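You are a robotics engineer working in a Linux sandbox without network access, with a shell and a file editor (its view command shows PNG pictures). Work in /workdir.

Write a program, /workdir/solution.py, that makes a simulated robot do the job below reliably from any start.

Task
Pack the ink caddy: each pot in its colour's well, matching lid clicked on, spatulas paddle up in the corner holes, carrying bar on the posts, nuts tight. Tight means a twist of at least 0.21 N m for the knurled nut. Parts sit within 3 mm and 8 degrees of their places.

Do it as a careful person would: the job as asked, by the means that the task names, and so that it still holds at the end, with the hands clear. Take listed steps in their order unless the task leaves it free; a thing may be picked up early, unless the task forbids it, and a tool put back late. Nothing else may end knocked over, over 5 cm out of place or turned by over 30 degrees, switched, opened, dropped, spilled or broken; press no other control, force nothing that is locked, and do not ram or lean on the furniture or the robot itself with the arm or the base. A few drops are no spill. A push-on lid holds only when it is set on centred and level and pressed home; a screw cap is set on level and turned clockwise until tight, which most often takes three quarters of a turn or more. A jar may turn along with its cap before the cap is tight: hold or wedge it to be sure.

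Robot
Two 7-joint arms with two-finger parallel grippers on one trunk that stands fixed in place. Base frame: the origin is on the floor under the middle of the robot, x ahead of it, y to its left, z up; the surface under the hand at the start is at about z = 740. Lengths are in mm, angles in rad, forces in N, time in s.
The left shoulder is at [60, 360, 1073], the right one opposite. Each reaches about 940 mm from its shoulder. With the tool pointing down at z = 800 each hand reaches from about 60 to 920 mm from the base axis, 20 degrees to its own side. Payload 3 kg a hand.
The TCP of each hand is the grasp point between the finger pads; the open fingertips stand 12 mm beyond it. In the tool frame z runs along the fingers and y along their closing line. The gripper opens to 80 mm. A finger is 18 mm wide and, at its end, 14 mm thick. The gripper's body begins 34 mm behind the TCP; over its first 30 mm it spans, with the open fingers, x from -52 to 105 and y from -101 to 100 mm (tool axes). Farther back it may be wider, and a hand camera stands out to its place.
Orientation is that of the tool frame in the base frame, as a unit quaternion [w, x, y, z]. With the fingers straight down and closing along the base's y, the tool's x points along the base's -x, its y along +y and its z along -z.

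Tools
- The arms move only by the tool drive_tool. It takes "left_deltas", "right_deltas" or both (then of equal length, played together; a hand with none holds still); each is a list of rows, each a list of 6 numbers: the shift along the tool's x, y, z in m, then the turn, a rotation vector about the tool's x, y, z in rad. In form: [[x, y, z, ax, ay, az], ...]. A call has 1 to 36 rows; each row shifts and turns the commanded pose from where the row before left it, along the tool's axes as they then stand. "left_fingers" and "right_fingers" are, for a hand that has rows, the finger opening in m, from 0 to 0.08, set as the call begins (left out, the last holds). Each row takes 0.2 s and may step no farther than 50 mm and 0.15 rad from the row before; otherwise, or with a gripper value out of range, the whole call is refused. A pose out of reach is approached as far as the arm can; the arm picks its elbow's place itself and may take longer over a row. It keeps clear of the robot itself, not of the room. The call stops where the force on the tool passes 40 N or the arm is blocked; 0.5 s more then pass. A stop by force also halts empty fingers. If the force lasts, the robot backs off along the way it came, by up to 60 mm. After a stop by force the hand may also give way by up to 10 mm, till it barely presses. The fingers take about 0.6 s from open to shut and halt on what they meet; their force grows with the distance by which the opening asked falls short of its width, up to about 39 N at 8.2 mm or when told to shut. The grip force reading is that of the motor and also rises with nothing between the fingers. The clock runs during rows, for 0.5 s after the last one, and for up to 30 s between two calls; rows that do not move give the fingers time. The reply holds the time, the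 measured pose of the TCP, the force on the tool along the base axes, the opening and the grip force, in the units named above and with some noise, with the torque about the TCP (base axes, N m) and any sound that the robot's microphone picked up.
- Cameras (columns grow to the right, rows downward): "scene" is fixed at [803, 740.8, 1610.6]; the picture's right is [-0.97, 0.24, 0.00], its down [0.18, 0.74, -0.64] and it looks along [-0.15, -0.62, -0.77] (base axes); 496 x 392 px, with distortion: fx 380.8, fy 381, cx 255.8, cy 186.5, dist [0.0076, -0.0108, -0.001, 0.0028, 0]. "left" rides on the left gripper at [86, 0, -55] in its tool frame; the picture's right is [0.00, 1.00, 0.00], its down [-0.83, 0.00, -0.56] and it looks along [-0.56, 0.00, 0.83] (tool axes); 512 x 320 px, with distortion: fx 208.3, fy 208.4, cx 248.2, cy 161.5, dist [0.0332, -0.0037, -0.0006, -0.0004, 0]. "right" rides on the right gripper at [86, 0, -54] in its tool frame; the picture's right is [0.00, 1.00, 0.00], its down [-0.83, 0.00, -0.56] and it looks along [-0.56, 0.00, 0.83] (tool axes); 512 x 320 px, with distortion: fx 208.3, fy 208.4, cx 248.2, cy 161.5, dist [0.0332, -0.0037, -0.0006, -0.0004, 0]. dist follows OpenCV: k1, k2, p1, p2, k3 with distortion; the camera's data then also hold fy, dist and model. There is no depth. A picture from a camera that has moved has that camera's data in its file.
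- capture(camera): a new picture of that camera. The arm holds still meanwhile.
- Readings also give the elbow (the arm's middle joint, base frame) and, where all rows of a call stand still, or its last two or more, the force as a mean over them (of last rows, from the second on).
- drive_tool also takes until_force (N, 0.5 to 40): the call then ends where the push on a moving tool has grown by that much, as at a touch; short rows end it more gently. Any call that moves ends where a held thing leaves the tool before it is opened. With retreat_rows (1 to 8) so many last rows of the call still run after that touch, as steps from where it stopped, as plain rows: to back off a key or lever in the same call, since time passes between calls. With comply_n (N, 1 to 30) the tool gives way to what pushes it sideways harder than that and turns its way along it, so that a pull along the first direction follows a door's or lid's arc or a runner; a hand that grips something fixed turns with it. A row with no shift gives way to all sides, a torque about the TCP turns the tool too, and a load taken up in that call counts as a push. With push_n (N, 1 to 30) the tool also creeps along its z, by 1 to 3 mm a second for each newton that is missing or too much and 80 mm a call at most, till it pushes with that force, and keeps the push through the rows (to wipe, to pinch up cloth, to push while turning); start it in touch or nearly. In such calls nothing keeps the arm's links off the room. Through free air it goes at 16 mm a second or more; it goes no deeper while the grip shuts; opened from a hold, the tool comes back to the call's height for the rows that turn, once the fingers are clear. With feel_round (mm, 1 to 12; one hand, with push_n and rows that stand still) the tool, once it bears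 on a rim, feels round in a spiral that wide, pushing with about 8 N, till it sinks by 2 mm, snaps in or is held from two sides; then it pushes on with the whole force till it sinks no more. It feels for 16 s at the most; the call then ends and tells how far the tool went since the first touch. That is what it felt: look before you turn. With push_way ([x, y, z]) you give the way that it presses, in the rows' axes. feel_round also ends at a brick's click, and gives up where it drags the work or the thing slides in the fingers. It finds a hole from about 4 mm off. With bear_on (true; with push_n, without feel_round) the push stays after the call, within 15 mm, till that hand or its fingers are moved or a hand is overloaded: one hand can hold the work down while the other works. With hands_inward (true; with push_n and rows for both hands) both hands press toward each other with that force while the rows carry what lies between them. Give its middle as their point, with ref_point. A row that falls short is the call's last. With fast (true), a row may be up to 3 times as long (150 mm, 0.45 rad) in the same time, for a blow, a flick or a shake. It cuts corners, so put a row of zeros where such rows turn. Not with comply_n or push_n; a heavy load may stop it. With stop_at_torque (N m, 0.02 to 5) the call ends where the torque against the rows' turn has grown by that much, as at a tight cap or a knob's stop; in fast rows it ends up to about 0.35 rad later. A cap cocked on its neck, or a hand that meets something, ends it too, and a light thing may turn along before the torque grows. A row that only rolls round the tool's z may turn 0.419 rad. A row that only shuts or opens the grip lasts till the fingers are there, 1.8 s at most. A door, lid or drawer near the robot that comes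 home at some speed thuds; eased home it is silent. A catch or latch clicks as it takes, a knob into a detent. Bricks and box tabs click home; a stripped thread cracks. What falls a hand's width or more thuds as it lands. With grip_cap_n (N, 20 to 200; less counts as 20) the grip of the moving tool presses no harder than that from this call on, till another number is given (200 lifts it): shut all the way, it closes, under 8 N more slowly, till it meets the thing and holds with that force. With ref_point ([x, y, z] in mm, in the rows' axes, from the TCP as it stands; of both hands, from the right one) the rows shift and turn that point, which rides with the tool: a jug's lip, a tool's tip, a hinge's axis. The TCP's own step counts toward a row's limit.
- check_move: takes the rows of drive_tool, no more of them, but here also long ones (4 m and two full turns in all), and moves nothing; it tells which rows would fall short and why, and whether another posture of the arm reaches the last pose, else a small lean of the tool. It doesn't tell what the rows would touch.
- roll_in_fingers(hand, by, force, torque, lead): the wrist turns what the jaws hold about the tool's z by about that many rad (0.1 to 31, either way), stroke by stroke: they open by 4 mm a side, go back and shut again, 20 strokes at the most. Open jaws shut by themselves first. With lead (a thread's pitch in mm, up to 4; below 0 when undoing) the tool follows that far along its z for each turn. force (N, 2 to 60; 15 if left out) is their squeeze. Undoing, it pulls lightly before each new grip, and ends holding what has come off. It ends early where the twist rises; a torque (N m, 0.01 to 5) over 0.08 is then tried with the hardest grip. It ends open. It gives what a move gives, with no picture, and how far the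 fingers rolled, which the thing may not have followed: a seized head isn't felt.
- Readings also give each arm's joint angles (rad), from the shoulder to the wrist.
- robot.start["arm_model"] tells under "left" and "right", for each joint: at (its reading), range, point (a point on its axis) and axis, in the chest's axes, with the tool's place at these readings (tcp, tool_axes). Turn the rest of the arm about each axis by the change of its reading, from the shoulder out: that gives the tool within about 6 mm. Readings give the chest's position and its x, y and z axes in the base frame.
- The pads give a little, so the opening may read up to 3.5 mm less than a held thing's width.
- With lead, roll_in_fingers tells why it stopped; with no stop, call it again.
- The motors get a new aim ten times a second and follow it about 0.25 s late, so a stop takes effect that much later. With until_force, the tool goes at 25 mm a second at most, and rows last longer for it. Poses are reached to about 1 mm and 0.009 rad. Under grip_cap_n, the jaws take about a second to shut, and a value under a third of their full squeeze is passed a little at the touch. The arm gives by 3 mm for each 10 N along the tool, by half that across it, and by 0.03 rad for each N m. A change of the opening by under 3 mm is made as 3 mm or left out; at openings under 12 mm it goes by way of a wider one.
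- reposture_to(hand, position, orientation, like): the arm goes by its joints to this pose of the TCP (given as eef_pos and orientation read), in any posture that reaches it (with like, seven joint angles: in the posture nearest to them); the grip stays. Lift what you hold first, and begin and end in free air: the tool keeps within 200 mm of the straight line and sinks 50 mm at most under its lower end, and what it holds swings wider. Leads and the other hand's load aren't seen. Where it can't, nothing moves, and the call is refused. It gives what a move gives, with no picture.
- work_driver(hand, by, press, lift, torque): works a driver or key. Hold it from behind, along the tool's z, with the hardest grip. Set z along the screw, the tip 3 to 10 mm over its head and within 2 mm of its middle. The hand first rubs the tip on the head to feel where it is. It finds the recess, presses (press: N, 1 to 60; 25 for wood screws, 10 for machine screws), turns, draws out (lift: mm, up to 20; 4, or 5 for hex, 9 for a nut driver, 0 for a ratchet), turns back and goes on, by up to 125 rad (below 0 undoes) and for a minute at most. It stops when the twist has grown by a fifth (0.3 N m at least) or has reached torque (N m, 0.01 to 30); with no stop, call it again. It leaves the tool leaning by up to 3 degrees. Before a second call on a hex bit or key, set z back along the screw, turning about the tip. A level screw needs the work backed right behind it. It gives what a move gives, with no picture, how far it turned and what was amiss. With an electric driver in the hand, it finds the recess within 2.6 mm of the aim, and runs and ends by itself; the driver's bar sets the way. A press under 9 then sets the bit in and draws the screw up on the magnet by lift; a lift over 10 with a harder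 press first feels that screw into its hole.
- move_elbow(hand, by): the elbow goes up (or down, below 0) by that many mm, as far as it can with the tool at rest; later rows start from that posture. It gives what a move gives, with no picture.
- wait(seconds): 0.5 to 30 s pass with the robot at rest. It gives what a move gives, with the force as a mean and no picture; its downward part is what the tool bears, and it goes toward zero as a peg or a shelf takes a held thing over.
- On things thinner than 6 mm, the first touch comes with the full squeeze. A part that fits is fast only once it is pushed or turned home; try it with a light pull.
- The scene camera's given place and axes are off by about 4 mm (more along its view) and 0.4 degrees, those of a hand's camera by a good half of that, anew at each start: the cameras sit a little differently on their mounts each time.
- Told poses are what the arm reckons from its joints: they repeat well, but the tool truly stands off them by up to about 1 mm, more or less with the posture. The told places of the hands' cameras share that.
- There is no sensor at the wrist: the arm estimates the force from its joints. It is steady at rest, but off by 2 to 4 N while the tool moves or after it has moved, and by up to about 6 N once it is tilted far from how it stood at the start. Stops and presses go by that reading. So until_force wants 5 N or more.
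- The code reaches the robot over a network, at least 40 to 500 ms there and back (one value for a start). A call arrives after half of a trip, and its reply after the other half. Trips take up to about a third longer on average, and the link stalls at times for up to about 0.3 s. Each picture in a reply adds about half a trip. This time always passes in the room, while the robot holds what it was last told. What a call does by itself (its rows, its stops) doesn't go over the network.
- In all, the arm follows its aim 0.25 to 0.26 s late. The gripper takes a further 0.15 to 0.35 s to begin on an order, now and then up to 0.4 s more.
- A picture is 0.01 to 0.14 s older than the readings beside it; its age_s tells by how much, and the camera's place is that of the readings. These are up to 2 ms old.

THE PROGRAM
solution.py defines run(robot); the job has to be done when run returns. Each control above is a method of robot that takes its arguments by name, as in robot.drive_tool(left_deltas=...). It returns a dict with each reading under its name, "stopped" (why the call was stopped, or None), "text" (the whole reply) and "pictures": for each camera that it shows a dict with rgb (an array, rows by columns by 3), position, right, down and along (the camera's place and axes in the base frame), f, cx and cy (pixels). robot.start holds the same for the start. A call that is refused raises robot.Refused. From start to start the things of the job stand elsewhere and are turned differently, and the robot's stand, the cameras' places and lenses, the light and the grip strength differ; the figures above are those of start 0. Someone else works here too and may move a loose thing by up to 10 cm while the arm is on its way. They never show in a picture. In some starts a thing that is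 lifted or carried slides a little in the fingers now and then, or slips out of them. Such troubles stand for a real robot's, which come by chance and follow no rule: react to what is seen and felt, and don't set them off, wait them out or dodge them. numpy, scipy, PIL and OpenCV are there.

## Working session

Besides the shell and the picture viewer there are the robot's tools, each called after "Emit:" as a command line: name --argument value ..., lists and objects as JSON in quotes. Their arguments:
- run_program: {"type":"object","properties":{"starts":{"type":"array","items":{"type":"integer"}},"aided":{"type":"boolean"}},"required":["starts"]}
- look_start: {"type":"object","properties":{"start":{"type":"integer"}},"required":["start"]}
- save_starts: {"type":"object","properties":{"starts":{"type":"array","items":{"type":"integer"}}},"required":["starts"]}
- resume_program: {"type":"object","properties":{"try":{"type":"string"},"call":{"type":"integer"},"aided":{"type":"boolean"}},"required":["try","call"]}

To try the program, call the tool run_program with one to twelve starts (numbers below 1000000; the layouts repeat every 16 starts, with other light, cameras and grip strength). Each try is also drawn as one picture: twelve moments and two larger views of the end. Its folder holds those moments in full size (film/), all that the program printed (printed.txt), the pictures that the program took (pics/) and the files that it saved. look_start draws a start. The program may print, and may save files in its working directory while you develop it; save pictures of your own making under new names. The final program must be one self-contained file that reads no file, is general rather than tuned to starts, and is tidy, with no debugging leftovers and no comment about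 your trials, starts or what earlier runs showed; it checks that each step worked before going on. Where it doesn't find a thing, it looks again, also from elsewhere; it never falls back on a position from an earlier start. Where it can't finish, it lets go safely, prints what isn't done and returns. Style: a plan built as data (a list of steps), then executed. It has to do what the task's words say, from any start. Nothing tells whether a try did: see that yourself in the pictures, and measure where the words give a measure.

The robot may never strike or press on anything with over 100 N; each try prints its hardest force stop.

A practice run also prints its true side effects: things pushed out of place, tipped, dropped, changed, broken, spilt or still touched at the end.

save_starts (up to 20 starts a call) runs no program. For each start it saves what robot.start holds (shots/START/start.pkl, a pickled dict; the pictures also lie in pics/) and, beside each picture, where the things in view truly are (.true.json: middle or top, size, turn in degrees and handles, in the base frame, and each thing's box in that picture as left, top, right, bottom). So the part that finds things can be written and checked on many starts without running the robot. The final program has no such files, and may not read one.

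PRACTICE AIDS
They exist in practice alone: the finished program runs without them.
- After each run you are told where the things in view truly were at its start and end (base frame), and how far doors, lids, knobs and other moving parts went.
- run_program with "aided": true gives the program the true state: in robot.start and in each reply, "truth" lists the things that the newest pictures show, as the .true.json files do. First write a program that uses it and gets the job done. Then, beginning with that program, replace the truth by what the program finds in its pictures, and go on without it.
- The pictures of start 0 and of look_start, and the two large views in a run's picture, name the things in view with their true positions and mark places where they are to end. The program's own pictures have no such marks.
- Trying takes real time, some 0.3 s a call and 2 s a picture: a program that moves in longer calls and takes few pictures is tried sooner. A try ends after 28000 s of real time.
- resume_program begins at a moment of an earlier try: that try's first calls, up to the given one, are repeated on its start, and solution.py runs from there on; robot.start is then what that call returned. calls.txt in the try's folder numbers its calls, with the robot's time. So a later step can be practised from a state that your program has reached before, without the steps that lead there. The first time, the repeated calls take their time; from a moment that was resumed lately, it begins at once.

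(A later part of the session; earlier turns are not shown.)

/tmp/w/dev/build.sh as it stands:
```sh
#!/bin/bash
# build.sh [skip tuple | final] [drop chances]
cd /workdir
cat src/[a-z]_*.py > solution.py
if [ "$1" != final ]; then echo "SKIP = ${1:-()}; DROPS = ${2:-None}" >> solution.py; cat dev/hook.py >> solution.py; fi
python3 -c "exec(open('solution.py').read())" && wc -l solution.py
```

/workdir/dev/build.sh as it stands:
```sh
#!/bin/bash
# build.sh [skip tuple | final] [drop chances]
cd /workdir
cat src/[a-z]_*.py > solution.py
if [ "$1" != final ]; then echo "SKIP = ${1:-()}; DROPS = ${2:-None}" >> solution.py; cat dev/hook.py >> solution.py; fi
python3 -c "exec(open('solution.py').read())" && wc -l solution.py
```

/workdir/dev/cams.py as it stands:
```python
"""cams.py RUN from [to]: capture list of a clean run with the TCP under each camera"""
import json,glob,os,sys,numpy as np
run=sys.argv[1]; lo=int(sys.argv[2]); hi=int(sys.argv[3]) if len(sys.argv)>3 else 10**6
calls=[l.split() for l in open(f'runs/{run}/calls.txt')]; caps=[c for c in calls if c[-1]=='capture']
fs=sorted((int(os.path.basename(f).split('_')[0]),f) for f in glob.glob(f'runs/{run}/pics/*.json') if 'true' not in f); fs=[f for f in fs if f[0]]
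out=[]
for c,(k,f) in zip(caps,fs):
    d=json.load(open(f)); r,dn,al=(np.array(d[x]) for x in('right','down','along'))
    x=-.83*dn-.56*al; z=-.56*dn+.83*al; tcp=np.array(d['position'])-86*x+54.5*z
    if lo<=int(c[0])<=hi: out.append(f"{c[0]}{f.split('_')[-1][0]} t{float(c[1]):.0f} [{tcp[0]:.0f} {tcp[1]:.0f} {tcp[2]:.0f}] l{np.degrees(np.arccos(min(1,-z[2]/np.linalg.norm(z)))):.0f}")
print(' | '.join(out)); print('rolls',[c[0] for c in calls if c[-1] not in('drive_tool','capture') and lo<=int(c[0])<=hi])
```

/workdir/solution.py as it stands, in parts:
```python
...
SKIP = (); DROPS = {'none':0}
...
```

Emit:
run_program --starts '[196,191,198]'

```text
start 196: the program ran to its end; ended at 1295 s after 430 calls; force stops 0; side effects: none; picture: runs/024_start196/film.png
truly, at the start (base frame, mm): red ink pot middle [811.0, 335.0, 777.0], turned -90.0 degrees; yellow ink pot middle [631.0, 335.0, 777.0], turned -90.0 degrees; blue ink pot middle [721.0, 420.0, 777.0], turned -90.0 degrees; green ink pot middle [837.0, 408.0, 777.0], turned 120.0 degrees; black ink pot middle [727.0, 344.0, 777.0], turned 92.0 degrees; pink ink pot middle [581.0, 417.0, 777.0], turned 47.0 degrees; pot spatula middle [666.0, 505.0, 810.0], turned -90.0 degrees; pot spatula middle [741.0, 505.0, 810.0], turned -90.0 degrees; pot spatula middle [666.0, -290.0, 810.0], turned -90.0 degrees; pot spatula middle [741.0, -290.0, 810.0], turned -90.0 degrees; carrying bar middle [883.0, 110.0, 765.0], turned -90.0 degrees; red lid middle [631.0, -203.0, 758.0], turned -90.0 degrees; yellow lid middle [867.0, -218.0, 758.0], turned 50.0 degrees; blue lid middle [631.0, -115.0, 758.0], turned -90.0 degrees; green lid middle [721.0, -115.0, 758.0], turned -90.0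 degrees; black lid middle [721.0, -203.0, 758.0], turned -90.0 degrees
truly, at the end (base frame, mm): red ink pot middle [796.0, 185.0, 783.0], turned -170.0 degrees; yellow ink pot middle [795.0, 111.0, 783.0], turned -140.0 degrees; blue ink pot middle [795.0, 36.0, 783.0], turned -140.0 degrees; green ink pot middle [716.0, 185.0, 783.0], turned 110.0 degrees; black ink pot middle [715.0, 111.0, 783.0], turned 71.0 degrees; pink ink pot middle [715.0, 36.0, 783.0], turned 7.0 degrees; pot spatula middle [690.0, 246.0, 816.0], turned -91.0 degrees; pot spatula middle [813.0, 246.0, 816.0], turned -90.0 degrees; pot spatula middle [688.0, -26.0, 816.0], turned -90.0 degrees; pot spatula middle [813.0, -26.0, 816.0], turned -92.0 degrees; carrying bar middle [750.0, 110.0, 849.0], turned -90.0 degrees; red lid middle [796.0, 185.0, 806.0], turned 30.0 degrees; yellow lid middle [795.0, 111.0, 806.0], turned 119.0 degrees; blue lid middle [795.0, 36.0, 806.0], turned -111.0 degrees; green lid middle [716.0, 185.0, 806.0], turned -100.0 degrees; black lid middle [715.0, 111.0, 806.0], turned 10.0 degrees
The caddy is packed.
real 1949 cpu 46 troubles 0

start 191: the program ran to its end; ended at 1484 s after 547 calls; force stops 0; side effects: none; picture: runs/024_start191/film.png
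truly, at the start (base frame, mm): red ink pot middle [481.0, 163.0, 777.0], turned -24.0 degrees; yellow ink pot middle [481.0, 280.0, 777.0], turned -34.0 degrees; blue ink pot middle [653.0, 362.0, 777.0], turned -159.0 degrees; green ink pot middle [759.0, 366.0, 777.0], turned 176.0 degrees; black ink pot middle [580.0, 292.0, 777.0], turned 11.0 degrees; pink ink pot middle [531.0, 370.0, 777.0], turned -90.0 degrees; pot spatula middle [566.0, 455.0, 810.0], turned -90.0 degrees; pot spatula middle [641.0, 455.0, 810.0], turned -90.0 degrees; pot spatula middle [566.0, -340.0, 810.0], turned -90.0 degrees; pot spatula middle [641.0, -340.0, 810.0], turned -90.0 degrees; carrying bar middle [783.0, 60.0, 765.0], turned -90.0 degrees; red lid middle [531.0, -253.0, 758.0], turned -90.0 degrees; yellow lid middle [691.0, -166.0, 758.0], turned -8.0 degrees; blue lid middle [748.0, -265.0, 758.0], turned 103.0 degrees; green lid middle [578.0, -152.0, 758.0], turned 118.0 degrees; black lid middle [608.0, -251.0, 758.0], turned 10.0 degrees
truly, at the end (base frame, mm): red ink pot middle [695.0, 133.0, 783.0], turned -14.0 degrees; yellow ink pot middle [696.0, 60.0, 783.0], turned -48.0 degrees; blue ink pot middle [696.0, -13.0, 783.0], turned 171.0 degrees; green ink pot middle [617.0, 134.0, 783.0], turned 155.0 degrees; black ink pot middle [615.0, 60.0, 783.0], turned -9.0 degrees; pink ink pot middle [616.0, -13.0, 783.0], turned -140.0 degrees; pot spatula middle [590.0, 196.0, 816.0], turned -91.0 degrees; pot spatula middle [714.0, 196.0, 816.0], turned -163.0 degrees; pot spatula middle [589.0, -76.0, 816.0], turned -88.0 degrees; pot spatula middle [713.0, -75.0, 816.0], turned -90.0 degrees; carrying bar middle [651.0, 60.0, 849.0], turned -90.0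 degrees; red lid middle [695.0, 133.0, 806.0], turned -20.0 degrees; yellow lid middle [696.0, 60.0, 806.0], turned -8.0 degrees; blue lid middle [696.0, -13.0, 806.0], turned 113.0 degrees; green lid middle [617.0, 134.0, 806.0], turned 138.0 degrees; black lid middle [615.0, 60.0, 806.0], turned 31.0 degrees
The caddy is packed.
real 2105 cpu 86 troubles 8

start 198: the program ran to its end; ended at 1276 s after 487 calls; force stops 0; side effects: none; picture: runs/024_start198/film.png
truly, at the start (base frame, mm): red ink pot middle [698.0, 273.0, 777.0], turned 48.0 degrees; yellow ink pot middle [531.0, 235.0, 777.0], turned -90.0 degrees; blue ink pot middle [510.0, 135.0, 777.0], turned 81.0 degrees; green ink pot middle [614.0, 322.0, 777.0], turned -136.0 degrees; black ink pot middle [621.0, 235.0, 777.0], turned -90.0 degrees; pink ink pot middle [531.0, 320.0, 777.0], turned -90.0 degrees; pot spatula middle [566.0, 405.0, 810.0], turned -90.0 degrees; pot spatula middle [641.0, 405.0, 810.0], turned -90.0 degrees; pot spatula middle [566.0, -390.0, 810.0], turned -90.0 degrees; pot spatula middle [641.0, -390.0, 810.0], turned -90.0 degrees; carrying bar middle [783.0, 10.0, 765.0], turned -90.0 degrees; red lid middle [501.0, -303.0, 758.0], turned -120.0 degrees; yellow lid middle [711.0, -303.0, 758.0], turned -90.0 degrees; blue lid middle [500.0, -197.0, 758.0], turned 101.0 degrees; green lid middle [621.0, -215.0, 758.0], turned -90.0 degrees; black lid middle [595.0, -304.0, 758.0], turned 89.0 degrees
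truly, at the end (base frame, mm): red ink pot middle [695.0, 84.0, 783.0], turned 48.0 degrees; yellow ink pot middle [696.0, 12.0, 783.0], turned -100.0 degrees; blue ink pot middle [696.0, -62.0, 783.0], turned 72.0 degrees; green ink pot middle [616.0, 84.0, 783.0], turned -145.0 degrees; black ink pot middle [616.0, 11.0, 783.0], turned -110.0 degrees; pink ink pot middle [615.0, -62.0, 783.0], turned -110.0 degrees; pot spatula middle [589.0, 147.0, 816.0], turned -91.0 degrees; pot spatula middle [714.0, 146.0, 816.0], turned -90.0 degrees; pot spatula middle [589.0, -126.0, 816.0], turned -89.0 degrees; pot spatula middle [714.0, -126.0, 816.0], turned -91.0 degrees; carrying bar middle [651.0, 10.0, 849.0], turned -90.0 degrees; red lid middle [695.0, 84.0, 806.0], turned -70.0 degrees; yellow lid middle [696.0, 12.0, 806.0], turned -60.0 degrees; blue lid middle [696.0, -62.0, 806.0], turned 101.0 degrees; green lid middle [616.0, 84.0, 806.0], turned -73.0 degrees; black lid middle [616.0, 11.0, 806.0], turned 99.0 degrees
The caddy is packed.
real 1844 cpu 46 troubles 3
```

```bash
cd /workdir && for s in 196 191 198; do echo == $s; grep -n '^!!' runs/024_start$s/trace.txt | cut -c1-150; done; awk '/^== straighten|NUDGE/{p=1} p' runs/024_start191/trace.txt | grep -v '^    #' | grep -v '^  caddy' | cut -c1-170; echo; awk '/^== straighten|NUDGE/{p=1} p' runs/024_start198/trace.txt | grep -v '^    #' | grep -v '^  caddy' | cut -c1-170
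```

```text
== 196
== 191
157:!! TROUBLE the left arm was stopped: stopped in row 5 (left hand): the held thing left the tool; the commanded pose is now the measured one
160:!! LOST yellow pot [408.4 188.0 766.4 y-82.6 t0.3]
192:!! LOST yellow pot [434.4 237.2 740.7 y0.0 t0.0]
595:!! TROUBLE the left arm was stopped: stopped in row 5 (left hand): the held thing left the tool; the commanded pose is now the measured one
598:!! LOST spatula [711.4 384.7 766.2 y-0.2 t0.2]
819:!! NUDGE
865:!! NUDGE
882:!! NUDGE
== 198
700:!! NUDGE
738:!! NUDGE
784:!! NUDGE
!! NUDGE
== straighten [714.6 -77.1 757.9 y-1.0 t0.1]
  measure spatula [715.0 -78.0 758.4 y0.5 t4.7] d[ 0.   0.2 -0. ] s0.55 n91
  pick spatula right cost 3.3 (0, 0, 97) (0, 0, 0) [707.0 -79.1 860.0 y0.5 t4.7]
  measure spatula [714.1 -76.4 758.0 y0.6 t0.0] d[-0.2  0.8  0. ] s0.60 n98
  confirmed
  straight s0.58 n230 d[-0.8  0.3  1.4]
== straighten [590.2 -77.4 757.9 y-0.7 t0.0]
  straight s0.60 n230 d[-0.7 -0.7  0.4]
!! NUDGE
== straighten [716.6 193.0 758.2 y96.8 t0.0]
  straight s0.67 n213 d[0.1 0.2 1.1]
!! NUDGE
== straighten [590.2 195.3 757.7 y-0.6 t0.0]
  measure spatula [588.8 195.2 758.9 y-2.7 t5.6] d[-0.3  0.4 -0. ] s0.76 n98
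  pick spatula left cost 3.5 (0, 0, 97) (0, 0, 0) [598.1 197.2 860.5 y-2.7 t5.6]
  measure spatula [590.5 195.5 758.0 y-2.2 t0.1] d[-0.2  0.  -0. ] s0.77 n98
  confirmed
  straight s0.74 n230 d[0.2 0.1 0.7]

!! NUDGE
== straighten [588.4 -125.5 757.8 y2.5 t0.0]
  measure spatula [588.5 -125.6 758.9 y1.4 t5.6] d[ 0.3 -0.  -0. ] s0.78 n98
  pick spatula left cost 4.0 (0, 0, 97) (0, 0, 0) [597.8 -127.4 860.5 y1.4 t5.6]
  measure spatula [588.6 -125.5 758.3 y2.2 t0.0] d[-0.7 -0.1 -0. ] s0.78 n98
  confirmed
  straight s0.79 n178 d[-0.5 -0.3 -0.3]
!! NUDGE
== straighten [713.3 -124.6 758.0 y0.8 t0.0]
  measure spatula [712.3 -119.1 753.4 y-5.9 t4.4] d[-0.1  2.6 -0. ] s0.38 n94
  pick spatula right cost 3.1 (0, 0, 97) (0, 0, 0) [707.8 -125.4 855.1 y-5.9 t4.4]
  measure spatula [713.8 -124.2 757.8 y-1.6 t0.1] d[ 0.5 -0.5 -0.1] s0.69 n98
  confirmed
  straight s0.67 n230 d[ 0.6 -0.6  0.2]
== straighten [588.0 149.0 757.7 y-0.7 t0.0]
  straight s0.74 n230 d[ 0.2  0.6 -0.1]
!! NUDGE
== straighten [712.5 146.3 758.0 y-0.2 t0.0]
  measure spatula [712.2 140.5 753.1 y0.5 t5.0] d[-0.5 -3.4 -0. ] s0.41 n94
  pick spatula left cost 3.2 (0, 0, 97) (0, 0, 0) [707.9 148.0 854.7 y0.5 t5.0]
  measure spatula [713.7 146.1 757.9 y0.9 t0.1] d[ 0.7 -0.1 -0.1] s0.68 n98
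  confirmed
  straight s0.71 n230 d[ 0.5 -0.   0.3]
```

```bash
cd /workdir && dev/build.sh final && rm -rf src_025 && cp -r src src_025 && grep -c "SKIP\|DROPS\|pickle\|truth\|open(" solution.py; tail -14 solution.py
```

```text
1839 solution.py
0


def run(robot):
    packer = Packer(robot)
    try:
        packer.survey()
        packer.execute(packer.plan())
        print("The caddy is packed.")
    except (Trouble, Impasse, robot.Refused) as trouble:
        with suppress(robot.Refused):
            packer.recover()
        undone = [str(thing) for thing in packer.bench.things if not thing.packed]
        print(f"Not done, because {trouble}. Still to be packed: {', '.join(undone) or 'nothing'}.")
    packer.arm.rise(TRAVEL_Z + 80)
```

Emit:
run_program --starts '[203,204,205,206,207,208,209,210,211,212,213,214]'

```text
start 203: the program ran to its end; ended at 1361 s after 448 calls; force stops 0; side effects: none; picture: runs/025_start203/film.png
truly, at the start (base frame, mm): red ink pot middle [801.0, 351.0, 777.0], turned -159.0 degrees; yellow ink pot middle [572.0, 284.0, 777.0], turned 100.0 degrees; blue ink pot middle [693.0, 406.0, 777.0], turned 39.0 degrees; green ink pot middle [778.0, 433.0, 777.0], turned 164.0 degrees; black ink pot middle [671.0, 335.0, 777.0], turned -90.0 degrees; pink ink pot middle [549.0, 406.0, 777.0], turned 130.0 degrees; pot spatula middle [616.0, 505.0, 810.0], turned -90.0 degrees; pot spatula middle [691.0, 505.0, 810.0], turned -90.0 degrees; pot spatula middle [616.0, -290.0, 810.0], turned -90.0 degrees; pot spatula middle [691.0, -290.0, 810.0], turned -90.0 degrees; carrying bar middle [833.0, 110.0, 765.0], turned -90.0 degrees; red lid middle [581.0, -203.0, 758.0], turned -90.0 degrees; yellow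 lid middle [804.0, -216.0, 758.0], turned 120.0 degrees; blue lid middle [557.0, -93.0, 758.0], turned 126.0 degrees; green lid middle [671.0, -115.0, 758.0], turned -90.0 degrees; black lid middle [661.0, -213.0, 758.0], turned 149.0 degrees
truly, at the end (base frame, mm): red ink pot middle [745.0, 184.0, 783.0], turned 151.0 degrees; yellow ink pot middle [745.0, 111.0, 783.0], turned 89.0 degrees; blue ink pot middle [745.0, 36.0, 783.0], turned 8.0 degrees; green ink pot middle [665.0, 184.0, 783.0], turned 154.0 degrees; black ink pot middle [665.0, 111.0, 783.0], turned -110.0 degrees; pink ink pot middle [666.0, 37.0, 783.0], turned 100.0 degrees; pot spatula middle [638.0, 246.0, 816.0], turned -90.0 degrees; pot spatula middle [762.0, 246.0, 816.0], turned -90.0 degrees; pot spatula middle [639.0, -27.0, 816.0], turned -90.0 degrees; pot spatula middle [763.0, -27.0, 816.0], turned -90.0 degrees; carrying bar middle [700.0, 110.0, 849.0], turned -90.0 degrees; red lid middle [745.0, 184.0, 806.0], turned -110.0 degrees; yellow lid middle [745.0, 111.0, 806.0], turned -130.0 degrees; blue lid middle [745.0, 36.0, 806.0], turned 96.0 degrees; green lid middle [665.0, 184.0, 806.0], turned -70.0 degrees; black lid middle [665.0, 111.0, 806.0], turned 169.0 degrees
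The caddy is packed.

start 204: the program ran to its end; ended at 1418 s after 505 calls; force stops 0; side effects: none; picture: runs/025_start204/film.png
truly, at the start (base frame, mm): red ink pot middle [721.0, 333.0, 777.0], turned -86.0 degrees; yellow ink pot middle [506.0, 325.0, 777.0], turned 3.0 degrees; blue ink pot middle [728.0, 413.0, 777.0], turned -54.0 degrees; green ink pot middle [499.0, 246.0, 777.0], turned -61.0 degrees; black ink pot middle [617.0, 364.0, 777.0], turned -120.0 degrees; pink ink pot middle [531.0, 420.0, 777.0], turned -90.0 degrees; pot spatula middle [566.0, 505.0, 810.0], turned -90.0 degrees; pot spatula middle [641.0, 505.0, 810.0], turned -90.0 degrees; pot spatula middle [566.0, -290.0, 810.0], turned -90.0 degrees; pot spatula middle [641.0, -290.0, 810.0], turned -90.0 degrees; carrying bar middle [783.0, 110.0, 765.0], turned -90.0 degrees; red lid middle [484.0, -199.0, 758.0], turned -56.0 degrees; yellow lid middle [711.0, -203.0, 758.0], turned -90.0 degrees; blue lid middle [531.0, -115.0, 758.0], turned -90.0 degrees; green lid middle [621.0, -115.0, 758.0], turned -90.0 degrees; black lid middle [621.0, -203.0, 758.0], turned -90.0 degrees
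truly, at the end (base frame, mm): red ink pot middle [696.0, 184.0, 783.0], turned -167.0 degrees; yellow ink pot middle [696.0, 112.0, 783.0], turned -28.0 degrees; blue ink pot middle [696.0, 38.0, 783.0], turned -84.0 degrees; green ink pot middle [616.0, 185.0, 783.0], turned -61.0 degrees; black ink pot middle [615.0, 111.0, 783.0], turned -140.0 degrees; pink ink pot middle [615.0, 36.0, 783.0], turned 12.0 degrees; pot spatula middle [588.0, 246.0, 816.0], turned -90.0 degrees; pot spatula middle [713.0, 246.0, 816.0], turned -90.0 degrees; pot spatula middle [590.0, -26.0, 816.0], turned -88.0 degrees; pot spatula middle [713.0, -25.0, 816.0], turned -39.0 degrees; carrying bar middle [651.0, 110.0, 849.0], turned -90.0 degrees; red lid middle [696.0, 184.0, 806.0], turned -46.0 degrees; yellow lid middle [696.0, 112.0, 806.0], turned -66.0 degrees; blue lid middle [696.0, 38.0, 806.0], turned -109.0 degrees; green lid middle [616.0, 185.0, 806.0], turned -40.0 degrees; black lid middle [615.0, 111.0, 806.0], turned -70.0 degrees
The caddy is packed.

start 205: the program ran to its end; ended at 1232 s after 435 calls; force stops 0; side effects: none; picture: runs/025_start205/film.png
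truly, at the start (base frame, mm): red ink pot middle [751.0, 289.0, 777.0], turned 56.0 degrees; yellow ink pot middle [568.0, 349.0, 777.0], turned 61.0 degrees; blue ink pot middle [685.0, 388.0, 777.0], turned -69.0 degrees; green ink pot middle [803.0, 375.0, 777.0], turned 109.0 degrees; black ink pot middle [671.0, 285.0, 777.0], turned -90.0 degrees; pink ink pot middle [537.0, 206.0, 777.0], turned 155.0 degrees; pot spatula middle [616.0, 455.0, 810.0], turned -90.0 degrees; pot spatula middle [691.0, 455.0, 810.0], turned -90.0 degrees; pot spatula middle [616.0, -340.0, 810.0], turned -90.0 degrees; pot spatula middle [691.0, -340.0, 810.0], turned -90.0 degrees; carrying bar middle [833.0, 60.0, 765.0], turned -90.0 degrees; red lid middle [554.0, -260.0, 758.0], turned 156.0 degrees; yellow lid middle [761.0, -253.0, 758.0], turned -90.0 degrees; blue lid middle [547.0, -173.0, 758.0], turned 95.0 degrees; green lid middle [671.0, -165.0, 758.0], turned -90.0 degrees; black lid middle [671.0, -253.0, 758.0], turned -90.0 degrees
truly, at the end (base frame, mm): red ink pot middle [745.0, 135.0, 783.0], turned 46.0 degrees; yellow ink pot middle [745.0, 60.0, 783.0], turned 41.0 degrees; blue ink pot middle [746.0, -14.0, 783.0], turned -98.0 degrees; green ink pot middle [665.0, 135.0, 783.0], turned 99.0 degrees; black ink pot middle [666.0, 61.0, 783.0], turned -111.0 degrees; pink ink pot middle [666.0, -13.0, 783.0], turned 145.0 degrees; pot spatula middle [639.0, 196.0, 816.0], turned -90.0 degrees; pot spatula middle [762.0, 196.0, 816.0], turned -91.0 degrees; pot spatula middle [639.0, -75.0, 816.0], turned -89.0 degrees; pot spatula middle [762.0, -75.0, 816.0], turned -90.0 degrees; carrying bar middle [700.0, 60.0, 849.0], turned -90.0 degrees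; red lid middle [745.0, 135.0, 806.0], turned -94.0 degrees; yellow lid middle [745.0, 60.0, 806.0], turned 20.0 degrees; blue lid middle [746.0, -14.0, 806.0], turned 75.0 degrees; green lid middle [665.0, 135.0, 806.0], turned -69.0 degrees; black lid middle [666.0, 61.0, 806.0], turned -70.0 degrees
The caddy is packed.

start 206: the program ran to its end; ended at 1157 s after 424 calls; force stops 0; side effects: none; picture: runs/025_start206/film.png
truly, at the start (base frame, mm): red ink pot middle [761.0, 385.0, 777.0], turned -90.0 degrees; yellow ink pot middle [549.0, 319.0, 777.0], turned 154.0 degrees; blue ink pot middle [671.0, 470.0, 777.0], turned -90.0 degrees; green ink pot middle [744.0, 485.0, 777.0], turned 138.0 degrees; black ink pot middle [649.0, 398.0, 777.0], turned 20.0 degrees; pink ink pot middle [543.0, 443.0, 777.0], turned -179.0 degrees; pot spatula middle [616.0, 555.0, 810.0], turned -90.0 degrees; pot spatula middle [691.0, 555.0, 810.0], turned -90.0 degrees; pot spatula middle [616.0, -240.0, 810.0], turned -90.0 degrees; pot spatula middle [691.0, -240.0, 810.0], turned -90.0 degrees; carrying bar middle [833.0, 160.0, 765.0], turned -90.0 degrees; red lid middle [531.0, -132.0, 758.0], turned -93.0 degrees; yellow lid middle [765.0, -165.0, 758.0], turned 108.0 degrees; blue lid middle [559.0, -27.0, 758.0], turned -132.0 degrees; green lid middle [671.0, -65.0, 758.0], turned -90.0 degrees; black lid middle [671.0, -153.0, 758.0], turned -90.0 degrees
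truly, at the end (base frame, mm): red ink pot middle [745.0, 234.0, 783.0], turned -50.0 degrees; yellow ink pot middle [745.0, 161.0, 783.0], turned 164.0 degrees; blue ink pot middle [745.0, 86.0, 783.0], turned -130.0 degrees; green ink pot middle [665.0, 233.0, 783.0], turned 118.0 degrees; black ink pot middle [665.0, 160.0, 783.0], turned -1.0 degrees; pink ink pot middle [664.0, 88.0, 783.0], turned 131.0 degrees; pot spatula middle [639.0, 296.0, 816.0], turned -90.0 degrees; pot spatula middle [762.0, 297.0, 816.0], turned -90.0 degrees; pot spatula middle [638.0, 25.0, 816.0], turned -90.0 degrees; pot spatula middle [762.0, 24.0, 816.0], turned -90.0 degrees; carrying bar middle [700.0, 160.0, 849.0], turned -90.0 degrees; red lid middle [745.0, 234.0, 806.0], turned -63.0 degrees; yellow lid middle [745.0, 161.0, 806.0], turned -152.0 degrees; blue lid middle [745.0, 86.0, 806.0], turned -152.0 degrees; green lid middle [665.0, 233.0, 806.0], turned -70.0 degrees; black lid middle [665.0, 160.0, 806.0], turned -70.0 degrees
The caddy is packed.

start 207: the program ran to its end; ended at 1391 s after 488 calls; force stops 0; side effects: none; picture: runs/025_start207/film.png
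truly, at the start (base frame, mm): red ink pot middle [481.0, 163.0, 777.0], turned -24.0 degrees; yellow ink pot middle [481.0, 280.0, 777.0], turned -34.0 degrees; blue ink pot middle [653.0, 362.0, 777.0], turned -159.0 degrees; green ink pot middle [759.0, 366.0, 777.0], turned 176.0 degrees; black ink pot middle [580.0, 292.0, 777.0], turned 11.0 degrees; pink ink pot middle [531.0, 370.0, 777.0], turned -90.0 degrees; pot spatula middle [566.0, 455.0, 810.0], turned -90.0 degrees; pot spatula middle [641.0, 455.0, 810.0], turned -90.0 degrees; pot spatula middle [566.0, -340.0, 810.0], turned -90.0 degrees; pot spatula middle [641.0, -340.0, 810.0], turned -90.0 degrees; carrying bar middle [783.0, 60.0, 765.0], turned -90.0 degrees; red lid middle [531.0, -253.0, 758.0], turned -90.0 degrees; yellow lid middle [691.0, -166.0, 758.0], turned -8.0 degrees; blue lid middle [748.0, -265.0, 758.0], turned 103.0 degrees; green lid middle [578.0, -152.0, 758.0], turned 118.0 degrees; black lid middle [608.0, -251.0, 758.0], turned 10.0 degrees
truly, at the end (base frame, mm): red ink pot middle [696.0, 134.0, 783.0], turned -4.0 degrees; yellow ink pot middle [695.0, 60.0, 783.0], turned -45.0 degrees; blue ink pot middle [695.0, -14.0, 783.0], turned 165.0 degrees; green ink pot middle [617.0, 134.0, 783.0], turned 155.0 degrees; black ink pot middle [616.0, 60.0, 783.0], turned 1.0 degrees; pink ink pot middle [616.0, -13.0, 783.0], turned -131.0 degrees; pot spatula middle [590.0, 196.0, 816.0], turned -91.0 degrees; pot spatula middle [713.0, 196.0, 816.0], turned -90.0 degrees; pot spatula middle [589.0, -76.0, 816.0], turned -89.0 degrees; pot spatula middle [712.0, -76.0, 816.0], turned -91.0 degrees; carrying bar middle [652.0, 60.0, 849.0], turned -90.0 degrees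; red lid middle [696.0, 134.0, 806.0], turned -20.0 degrees; yellow lid middle [695.0, 60.0, 806.0], turned 42.0 degrees; blue lid middle [695.0, -14.0, 806.0], turned 113.0 degrees; green lid middle [617.0, 134.0, 806.0], turned 126.0 degrees; black lid middle [616.0, 60.0, 806.0], turned 30.0 degrees
The caddy is packed.

start 208: the program ran to its end; ended at 43 s after 20 calls; force stops 0; side effects: none; picture: runs/025_start208/film.png
truly, at the start (base frame, mm): red ink pot middle [811.0, 335.0, 777.0], turned -90.0 degrees; yellow ink pot middle [631.0, 335.0, 777.0], turned -90.0 degrees; blue ink pot middle [756.0, 405.0, 777.0], turned -40.0 degrees; green ink pot middle [874.0, 408.0, 777.0], turned -54.0 degrees; black ink pot middle [721.0, 335.0, 777.0], turned -90.0 degrees; pink ink pot middle [616.0, 424.0, 777.0], turned -11.0 degrees; pot spatula middle [666.0, 505.0, 810.0], turned -90.0 degrees; pot spatula middle [741.0, 505.0, 810.0], turned -90.0 degrees; pot spatula middle [666.0, -290.0, 810.0], turned -90.0 degrees; pot spatula middle [741.0, -290.0, 810.0], turned -90.0 degrees; carrying bar middle [883.0, 110.0, 765.0], turned -90.0 degrees; red lid middle [631.0, -203.0, 758.0], turned -90.0 degrees; yellow lid middle [866.0, -203.0, 758.0], turned 85.0 degrees; blue lid middle [594.0, -125.0, 758.0], turned -149.0 degrees; green lid middle [721.0, -115.0, 758.0], turned -90.0 degrees; black lid middle [721.0, -203.0, 758.0], turned -90.0 degrees
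truly, at the end (base frame, mm): red ink pot middle [811.0, 335.0, 777.0], turned -90.0 degrees; yellow ink pot middle [631.0, 335.0, 777.0], turned -90.0 degrees; blue ink pot middle [756.0, 405.0, 777.0], turned -40.0 degrees; green ink pot middle [874.0, 408.0, 777.0], turned -54.0 degrees; black ink pot middle [721.0, 335.0, 777.0], turned -90.0 degrees; pink ink pot middle [616.0, 424.0, 777.0], turned -11.0 degrees; pot spatula middle [666.0, 505.0, 810.0], turned -90.0 degrees; pot spatula middle [741.0, 505.0, 810.0], turned -90.0 degrees; pot spatula middle [666.0, -290.0, 810.0], turned -90.0 degrees; pot spatula middle [741.0, -290.0, 810.0], turned -90.0 degrees; carrying bar middle [883.0, 110.0, 765.0], turned -90.0 degrees; red lid middle [631.0, -203.0, 758.0], turned -90.0 degrees; yellow lid middle [866.0, -203.0, 758.0], turned 85.0 degrees; blue lid middle [594.0, -125.0, 758.0], turned -149.0 degrees; green lid middle [721.0, -115.0, 758.0], turned -90.0 degrees; black lid middle [721.0, -203.0, 758.0], turned -90.0 degrees
Not done, because the right camera cannot be calibrated. Still to be packed: red pot, yellow pot, blue pot, green pot, black pot, pink pot, red lid, yellow lid, blue lid, green lid, black lid, pink lid, carrying bar, nut, nut, spatula, spatula, spatula, spatula.

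start 209: the program ran to its end; ended at 1217 s after 415 calls; force stops 0; side effects: none; picture: runs/025_start209/film.png
truly, at the start (base frame, mm): red ink pot middle [557.0, 210.0, 777.0], turned -78.0 degrees; yellow ink pot middle [581.0, 335.0, 777.0], turned -90.0 degrees; blue ink pot middle [826.0, 401.0, 777.0], turned 106.0 degrees; green ink pot middle [741.0, 416.0, 777.0], turned -5.0 degrees; black ink pot middle [648.0, 314.0, 777.0], turned -2.0 degrees; pink ink pot middle [584.0, 409.0, 777.0], turned 11.0 degrees; pot spatula middle [616.0, 505.0, 810.0], turned -90.0 degrees; pot spatula middle [691.0, 505.0, 810.0], turned -90.0 degrees; pot spatula middle [616.0, -290.0, 810.0], turned -90.0 degrees; pot spatula middle [691.0, -290.0, 810.0], turned -90.0 degrees; carrying bar middle [833.0, 110.0, 765.0], turned -90.0 degrees; red lid middle [558.0, -197.0, 758.0], turned -173.0 degrees; yellow lid middle [761.0, -203.0, 758.0], turned -90.0 degrees; blue lid middle [581.0, -115.0, 758.0], turned -90.0 degrees; green lid middle [671.0, -115.0, 758.0], turned -90.0 degrees; black lid middle [671.0, -203.0, 758.0], turned -90.0 degrees
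truly, at the end (base frame, mm): red ink pot middle [745.0, 184.0, 783.0], turned -78.0 degrees; yellow ink pot middle [745.0, 111.0, 783.0], turned -110.0 degrees; blue ink pot middle [745.0, 37.0, 783.0], turned 75.0 degrees; green ink pot middle [665.0, 185.0, 783.0], turned -5.0 degrees; black ink pot middle [665.0, 111.0, 783.0], turned -21.0 degrees; pink ink pot middle [665.0, 37.0, 783.0], turned -19.0 degrees; pot spatula middle [638.0, 247.0, 816.0], turned -90.0 degrees; pot spatula middle [762.0, 247.0, 816.0], turned -90.0 degrees; pot spatula middle [638.0, -25.0, 816.0], turned -90.0 degrees; pot spatula middle [763.0, -25.0, 816.0], turned -90.0 degrees; carrying bar middle [702.0, 110.0, 849.0], turned -90.0 degrees; red lid middle [745.0, 184.0, 806.0], turned -143.0 degrees; yellow lid middle [745.0, 111.0, 806.0], turned -59.0 degrees; blue lid middle [745.0, 37.0, 806.0], turned -89.0 degrees; green lid middle [665.0, 185.0, 806.0], turned -100.0 degrees; black lid middle [665.0, 111.0, 806.0], turned -70.0 degrees
The caddy is packed.

start 210: the program ran to its end; ended at 1136 s after 410 calls; force stops 0; side effects: none; picture: runs/025_start210/film.png
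truly, at the start (base frame, mm): red ink pot middle [811.0, 285.0, 777.0], turned -90.0 degrees; yellow ink pot middle [603.0, 226.0, 777.0], turned 162.0 degrees; blue ink pot middle [699.0, 360.0, 777.0], turned -91.0 degrees; green ink pot middle [811.0, 370.0, 777.0], turned -90.0 degrees; black ink pot middle [721.0, 285.0, 777.0], turned -90.0 degrees; pink ink pot middle [594.0, 293.0, 777.0], turned -92.0 degrees; pot spatula middle [666.0, 455.0, 810.0], turned -90.0 degrees; pot spatula middle [741.0, 455.0, 810.0], turned -90.0 degrees; pot spatula middle [666.0, -340.0, 810.0], turned -90.0 degrees; pot spatula middle [741.0, -340.0, 810.0], turned -90.0 degrees; carrying bar middle [883.0, 60.0, 765.0], turned -90.0 degrees; red lid middle [631.0, -253.0, 758.0], turned -90.0 degrees; yellow lid middle [861.0, -259.0, 758.0], turned 4.0 degrees; blue lid middle [649.0, -171.0, 758.0], turned 100.0 degrees; green lid middle [721.0, -165.0, 758.0], turned -90.0 degrees; black lid middle [721.0, -253.0, 758.0], turned -90.0 degrees
truly, at the end (base frame, mm): red ink pot middle [795.0, 134.0, 783.0], turned -120.0 degrees; yellow ink pot middle [796.0, 61.0, 783.0], turned 154.0 degrees; blue ink pot middle [796.0, -12.0, 783.0], turned 160.0 degrees; pot spatula middle [689.0, 195.0, 816.0], turned -90.0 degrees; pot spatula middle [813.0, 196.0, 816.0], turned -90.0 degrees; pot spatula middle [690.0, -76.0, 816.0], turned -88.0 degrees; pot spatula middle [814.0, -75.0, 816.0], turned -89.0 degrees; carrying bar middle [752.0, 60.0, 849.0], turned -90.0 degrees; red lid middle [795.0, 134.0, 806.0], turned -120.0 degrees; yellow lid middle [796.0, 61.0, 806.0], turned 44.0 degrees; blue lid middle [796.0, -12.0, 806.0], turned -119.0 degrees; green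 lid middle [715.0, 135.0, 806.0], turned -70.0 degrees; black lid middle [716.0, 61.0, 806.0], turned -69.0 degrees; knurled nut middle [751.0, 196.0, 863.0], turned -157.0 degrees; knurled nut middle [752.0, -76.0, 863.0], turned 3.0 degrees; ink caddy middle [752.0, 60.0, 809.0], turned -90.0 degrees
The caddy is packed.

start 211: the program ran to its end; ended at 889 s after 407 calls; force stops 0; side effects: none; picture: runs/025_start211/film.png
truly, at the start (base frame, mm): red ink pot middle [711.0, 335.0, 777.0], turned -90.0 degrees; yellow ink pot middle [506.0, 244.0, 777.0], turned -166.0 degrees; blue ink pot middle [543.0, 311.0, 777.0], turned -89.0 degrees; green ink pot middle [730.0, 434.0, 777.0], turned 56.0 degrees; black ink pot middle [621.0, 335.0, 777.0], turned -90.0 degrees; pink ink pot middle [556.0, 405.0, 777.0], turned 14.0 degrees; pot spatula middle [566.0, 505.0, 810.0], turned -90.0 degrees; pot spatula middle [641.0, 505.0, 810.0], turned -90.0 degrees; pot spatula middle [566.0, -290.0, 810.0], turned -90.0 degrees; pot spatula middle [641.0, -290.0, 810.0], turned -90.0 degrees; carrying bar middle [783.0, 110.0, 765.0], turned -90.0 degrees; red lid middle [501.0, -210.0, 758.0], turned -122.0 degrees; yellow lid middle [706.0, -187.0, 758.0], turned 6.0 degrees; blue lid middle [484.0, -110.0, 758.0], turned 175.0 degrees; green lid middle [621.0, -115.0, 758.0], turned -90.0 degrees; black lid middle [604.0, -217.0, 758.0], turned -123.0 degrees
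truly, at the end (base frame, mm): red ink pot middle [696.0, 185.0, 783.0], turned -109.0 degrees; yellow ink pot middle [696.0, 111.0, 783.0], turned -167.0 degrees; blue ink pot middle [697.0, 37.0, 783.0], turned -109.0 degrees; green ink pot middle [616.0, 185.0, 783.0], turned 66.0 degrees; black ink pot middle [616.0, 110.0, 783.0], turned -150.0 degrees; pink ink pot middle [616.0, 35.0, 783.0], turned -36.0 degrees; pot spatula middle [566.0, 505.0, 810.0], turned -90.0 degrees; pot spatula middle [641.0, 505.0, 810.0], turned -90.0 degrees; pot spatula middle [566.0, -290.0, 810.0], turned -90.0 degrees; pot spatula middle [641.0, -290.0, 810.0], turned -90.0 degrees; red lid middle [696.0, 185.0, 806.0], turned -102.0 degrees; yellow lid middle [696.0, 111.0, 806.0], turned 26.0 degrees; blue lid middle [697.0, 37.0, 806.0], turned 165.0 degrees; green lid middle [616.0, 185.0, 806.0], turned -100.0 degrees; black lid middle [604.0, -217.0, 758.0], turned -123.0 degrees; pink lid middle [616.0, 35.0, 806.0], turned -120.0 degrees
Not done, because the black lid is not found. Still to be packed: black lid, carrying bar, nut, nut, spatula, spatula, spatula, spatula.

start 212: the program ran to its end; ended at 1183 s after 413 calls; force stops 0; side effects: none; picture: runs/025_start212/film.png
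truly, at the start (base frame, mm): red ink pot middle [811.0, 335.0, 777.0], turned -90.0 degrees; yellow ink pot middle [631.0, 335.0, 777.0], turned -90.0 degrees; blue ink pot middle [721.0, 420.0, 777.0], turned -90.0 degrees; green ink pot middle [837.0, 408.0, 777.0], turned 120.0 degrees; black ink pot middle [727.0, 344.0, 777.0], turned 92.0 degrees; pink ink pot middle [581.0, 417.0, 777.0], turned 47.0 degrees; pot spatula middle [666.0, 505.0, 810.0], turned -90.0 degrees; pot spatula middle [741.0, 505.0, 810.0], turned -90.0 degrees; pot spatula middle [666.0, -290.0, 810.0], turned -90.0 degrees; pot spatula middle [741.0, -290.0, 810.0], turned -90.0 degrees; carrying bar middle [883.0, 110.0, 765.0], turned -90.0 degrees; red lid middle [631.0, -203.0, 758.0], turned -90.0 degrees; yellow lid middle [867.0, -218.0, 758.0], turned 50.0 degrees; blue lid middle [631.0, -115.0, 758.0], turned -90.0 degrees; green lid middle [721.0, -115.0, 758.0], turned -90.0 degrees; black lid middle [721.0, -203.0, 758.0], turned -90.0 degrees
truly, at the end (base frame, mm): red ink pot middle [795.0, 184.0, 783.0], turned -50.0 degrees; yellow ink pot middle [795.0, 110.0, 783.0], turned -80.0 degrees; blue ink pot middle [794.0, 36.0, 783.0], turned -141.0 degrees; green ink pot middle [715.0, 183.0, 783.0], turned 100.0 degrees; black ink pot middle [714.0, 110.0, 783.0], turned 71.0 degrees; pink ink pot middle [714.0, 37.0, 783.0], turned 7.0 degrees; pot spatula middle [689.0, 245.0, 816.0], turned -90.0 degrees; pot spatula middle [812.0, 246.0, 816.0], turned -91.0 degrees; pot spatula middle [689.0, -26.0, 816.0], turned -90.0 degrees; pot spatula middle [812.0, -26.0, 816.0], turned -93.0 degrees; carrying bar middle [751.0, 110.0, 849.0], turned -90.0 degrees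; red lid middle [795.0, 184.0, 806.0], turned -120.0 degrees; yellow lid middle [795.0, 110.0, 806.0], turned 120.0 degrees; blue lid middle [794.0, 36.0, 806.0], turned -108.0 degrees; green lid middle [715.0, 183.0, 806.0], turned -100.0 degrees; black lid middle [714.0, 110.0, 806.0], turned 10.0 degrees
The caddy is packed.

start 213: the program ran to its end; ended at 1188 s after 419 calls; force stops 0; side effects: none; picture: runs/025_start213/film.png
truly, at the start (base frame, mm): red ink pot middle [712.0, 439.0, 777.0], turned 16.0 degrees; yellow ink pot middle [553.0, 345.0, 777.0], turned -65.0 degrees; blue ink pot middle [621.0, 420.0, 777.0], turned -90.0 degrees; green ink pot middle [779.0, 353.0, 777.0], turned -10.0 degrees; black ink pot middle [621.0, 335.0, 777.0], turned -90.0 degrees; pink ink pot middle [516.0, 242.0, 777.0], turned -4.0 degrees; pot spatula middle [566.0, 505.0, 810.0], turned -90.0 degrees; pot spatula middle [641.0, 505.0, 810.0], turned -90.0 degrees; pot spatula middle [566.0, -290.0, 810.0], turned -90.0 degrees; pot spatula middle [641.0, -290.0, 810.0], turned -90.0 degrees; carrying bar middle [783.0, 110.0, 765.0], turned -90.0 degrees; red lid middle [531.0, -203.0, 758.0], turned -90.0 degrees; yellow lid middle [754.0, -206.0, 758.0], turned -148.0 degrees; blue lid middle [531.0, -115.0, 758.0], turned -90.0 degrees; green lid middle [621.0, -115.0, 758.0], turned -90.0 degrees; black lid middle [621.0, -203.0, 758.0], turned -90.0 degrees
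truly, at the end (base frame, mm): red ink pot middle [694.0, 183.0, 783.0], turned 6.0 degrees; yellow ink pot middle [696.0, 111.0, 783.0], turned -65.0 degrees; blue ink pot middle [696.0, 36.0, 783.0], turned -130.0 degrees; green ink pot middle [616.0, 184.0, 783.0], turned -29.0 degrees; black ink pot middle [616.0, 111.0, 783.0], turned -110.0 degrees; pink ink pot middle [615.0, 37.0, 783.0], turned -34.0 degrees; pot spatula middle [589.0, 246.0, 816.0], turned -92.0 degrees; pot spatula middle [712.0, 246.0, 816.0], turned -94.0 degrees; pot spatula middle [590.0, -26.0, 816.0], turned -90.0 degrees; pot spatula middle [713.0, -26.0, 816.0], turned -91.0 degrees; carrying bar middle [652.0, 110.0, 849.0], turned -90.0 degrees; red lid middle [694.0, 183.0, 806.0], turned -19.0 degrees; yellow lid middle [696.0, 111.0, 806.0], turned -128.0 degrees; blue lid middle [696.0, 36.0, 806.0], turned -100.0 degrees; green lid middle [616.0, 184.0, 806.0], turned -70.0 degrees; black lid middle [616.0, 111.0, 806.0], turned -70.0 degrees
The caddy is packed.

start 214: the program ran to its end; ended at 1118 s after 409 calls; force stops 0; side effects: none; picture: runs/025_start214/film.png
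truly, at the start (base frame, mm): red ink pot middle [698.0, 273.0, 777.0], turned 48.0 degrees; yellow ink pot middle [531.0, 235.0, 777.0], turned -90.0 degrees; blue ink pot middle [510.0, 135.0, 777.0], turned 81.0 degrees; green ink pot middle [614.0, 322.0, 777.0], turned -136.0 degrees; black ink pot middle [621.0, 235.0, 777.0], turned -90.0 degrees; pink ink pot middle [531.0, 320.0, 777.0], turned -90.0 degrees; pot spatula middle [566.0, 405.0, 810.0], turned -90.0 degrees; pot spatula middle [641.0, 405.0, 810.0], turned -90.0 degrees; pot spatula middle [566.0, -390.0, 810.0], turned -90.0 degrees; pot spatula middle [641.0, -390.0, 810.0], turned -90.0 degrees; carrying bar middle [783.0, 10.0, 765.0], turned -90.0 degrees; red lid middle [501.0, -303.0, 758.0], turned -120.0 degrees; yellow lid middle [711.0, -303.0, 758.0], turned -90.0 degrees; blue lid middle [500.0, -197.0, 758.0], turned 101.0 degrees; green lid middle [621.0, -215.0, 758.0], turned -90.0 degrees; black lid middle [595.0, -304.0, 758.0], turned 89.0 degrees
truly, at the end (base frame, mm): red ink pot middle [695.0, 85.0, 783.0], turned -2.0 degrees; yellow ink pot middle [695.0, 12.0, 783.0], turned -100.0 degrees; blue ink pot middle [695.0, -62.0, 783.0], turned 71.0 degrees; green ink pot middle [616.0, 84.0, 783.0], turned -146.0 degrees; black ink pot middle [616.0, 11.0, 783.0], turned -110.0 degrees; pink ink pot middle [614.0, -63.0, 783.0], turned -111.0 degrees; pot spatula middle [590.0, 147.0, 816.0], turned -90.0 degrees; pot spatula middle [712.0, 147.0, 816.0], turned -90.0 degrees; pot spatula middle [589.0, -126.0, 816.0], turned -90.0 degrees; pot spatula middle [712.0, -125.0, 816.0], turned -91.0 degrees; carrying bar middle [651.0, 10.0, 849.0], turned -90.0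 degrees; red lid middle [695.0, 85.0, 806.0], turned -70.0 degrees; yellow lid middle [695.0, 12.0, 806.0], turned -56.0 degrees; blue lid middle [695.0, -62.0, 806.0], turned 100.0 degrees; green lid middle [616.0, 84.0, 806.0], turned -69.0 degrees; black lid middle [616.0, 11.0, 806.0], turned 118.0 degrees
The caddy is packed.
```

```bash
cd /workdir && cat runs/025_start208/calls.txt | tr '\n' ';'; echo; python3 dev/cams.py 025_start208 0; python3 dev/cams.py 025_start211 0; python3 - <<'E'
import glob,cv2,numpy as np
fs=sorted(glob.glob('runs/025_start208/pics/*.png')); print([f.split('/')[-1] for f in fs]); ims=[]
for f in fs:
    im=cv2.resize(cv2.imread(f),(512,320)); cv2.putText(im,f.split('/')[-1],(4,14),0,0.5,(0,255,255),1); ims.append(im)
while len(ims)%4: ims.append(0*ims[0])
cv2.imwrite('view/a.png',np.vstack([np.hstack(ims[i:i+4]) for i in range(0,len(ims),4)]))
E
```

```text
1 8.5 s drive_tool;2 11.3 s drive_tool;3 11.6 s capture;4 15.1 s drive_tool;5 15.4 s capture;6 18.9 s drive_tool;7 19.2 s capture;8 22.8 s drive_tool;9 23.1 s capture;10 26.1 s drive_tool;11 26.4 s capture;12 29.7 s drive_tool;13 30.0 s capture;14 33.4 s drive_tool;15 33.6 s capture;16 37.0 s drive_tool;17 37.3 s capture;18 39.8 s drive_tool;19 40.8 s drive_tool;20 42.5 s drive_tool;
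3r t12 [667 25 966] l27 | 5r t15 [668 25 926] l27 | 7r t19 [668 25 967] l27 | 9r t23 [666 26 924] l38 | 11r t26 [666 25 966] l33 | 13r t30 [667 26 926] l34 | 15r t34 [667 25 967] l22 | 17r t37 [668 24 926] l32
rolls []
3r t10 [638 68 966] l7 | 5r t13 [638 69 926] l0 | 7r t17 [636 69 966] l8 | 9r t20 [637 67 926] l11 | 11r t24 [648 -212 1013] l6 | 13r t27 [651 -212 1012] l6 | 15r t30 [461 8 1002] l5 | 18l t37 [653 141 967] l6 | 20l t41 [651 136 927] l6 | 22l t44 [651 137 968] l5 | 24l t47 [650 138 926] l6 | 26l t51 [650 431 1014] l5 | 28l t55 [653 430 1013] l5 | 30l t57 [461 211 1004] l6 | 32l t75 [653 110 993] l6 | 34l t79 [651 110 993] l6 | 36l t82 [651 109 993] l6 | 38l t88 [620 111 914] l5 | 40l t91 [620 112 913] l6 | 42l t95 [620 113 913] l6 | 45l t106 [784 173 842] l0 | 52l t119 [311 170 768] l0 | 57l t125 [312 171 820] l1 | 63l t140 [557 405 859] l0 | 70l t154 [616 36 830] l0 | 75l t161 [616 35 865] l0 | 78l t166 [543 311 859] l0 | 85l t180 [696 35 831] l1 | 90l t188 [695 36 865] l0 | 93l t195 [622 334 859] l0 | 95l t198 [621 334 993] l6 | 97l t202 [622 335 994] l6 | 99l t205 [622 335 993] l6 | 101l t211 [532 305 913] l6 | 103l t214 [533 303 913] l6 | 105l t218 [531 303 914] l6 | 108l t226 [533 303 859] l0 | 115l t239 [613 111 831] l0 | 120l t246 [615 110 866] l0 | 123l t251 [506 243 859] l0 | 130l t263 [695 110 830] l1 | 135l t270 [695 111 865] l1 | 138l t276 [732 435 859] l0 | 145l t289 [616 184 830] l1 | 150l t296 [616 185 864] l1 | 153l t302 [711 334 860] l0 | 160l t313 [696 184 831] l0 | 165l t320 [696 186 866] l0 | 168l t328 [499 -214 832] l0 | 176l t346 [697 184 836] l0 | 181l t353 [695 184 881] l0 | 189l t372 [620 -118 832] l0 | 196l t386 [616 184 835] l0 | 201l t393 [615 185 879] l0 | 210r t419 [707 -184 832] l0 | 217r t432 [696 113 835] l0 | 222r t438 [695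 109 879] l0 | 230r t464 [612 109 851] l4 | 238l t480 [651 108 976] l6 | 241l t493 [607 109 852] l1 | 248l t505 [652 111 976] l6 | 251l t511 [483 -113 833] l0 | 258l t523 [697 37 837] l0 | 263l t530 [697 37 881] l0 | 272r t554 [709 -116 832] l0 | 279r t566 [617 35 835] l0 | 282r t569 [615 34 822] l0 | 284r t570 [615 34 835] l0 | 289r t577 [615 34 879] l0 | 297r t608 [608 111 852] l2 | 300l t619 [609 112 990] l6 | 302l t622 [609 110 993] l5 | 304l t626 [608 110 993] l6 | 308l t642 [423 109 993] l6 | 310l t646 [421 107 993] l5 | 312l t649 [419 108 992] l6 | 314l t655 [640 349 994] l6 | 316l t658 [643 347 993] l6 | 318l t662 [641 349 993] l6 | 321r t671 [639 -131 991] l6 | 323r t674 [640 -131 992] l6 | 325r t678 [640 -133 992] l6 | 328l t691 [748 146 994] l25 | 330l t695 [747 142 993] l25 | 332l t699 [745 141 994] l34 | 334l t705 [419 347 991] l6 | 336l t709 [423 349 993] l6 | 338l t712 [421 349 993] l6 | 340l t719 [419 -132 995] l6 | 342l t722 [420 -132 993] l6 | 344l t726 [419 -131 994] l6 | 348l t743 [781 349 993] l18 | 350l t747 [780 348 993] l17 | 352l t750 [779 348 993] l25 | 357r t769 [754 -163 993] l24 | 359r t773 [753 -162 992] l24 | 361r t776 [752 -163 992] l32 | 364l t787 [642 590 992] l6 | 366l t790 [642 587 993] l6 | 368l t794 [642 587 994] l6 | 371r t805 [640 -373 994] l6 | 373r t809 [640 -371 992] l6 | 375r t812 [638 -371 992] l6 | 378l t823 [422 589 993] l6 | 380l t826 [423 588 993] l6 | 382l t830 [422 587 993] l6 | 385r t839 [420 -372 991] l6 | 387r t843 [420 -371 992] l6 | 389r t846 [419 -371 993] l6 | 392l t857 [753 557 993] l24 | 394l t860 [753 557 993] l23 | 396l t864 [752 555 994] l32 | 401r t878 [779 -371 992] l17 | 403r t882 [781 -370 992] l16 | 405r t885 [779 -372 992] l25
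rolls ['60', '306', '346', '355', '398']
['000_left.png', '000_right.png', '000_scene.png', '004_right.png', '007_right.png', '009_right.png', '012_right.png', '014_right.png', '017_right.png', '019_right.png', '022_right.png']
```

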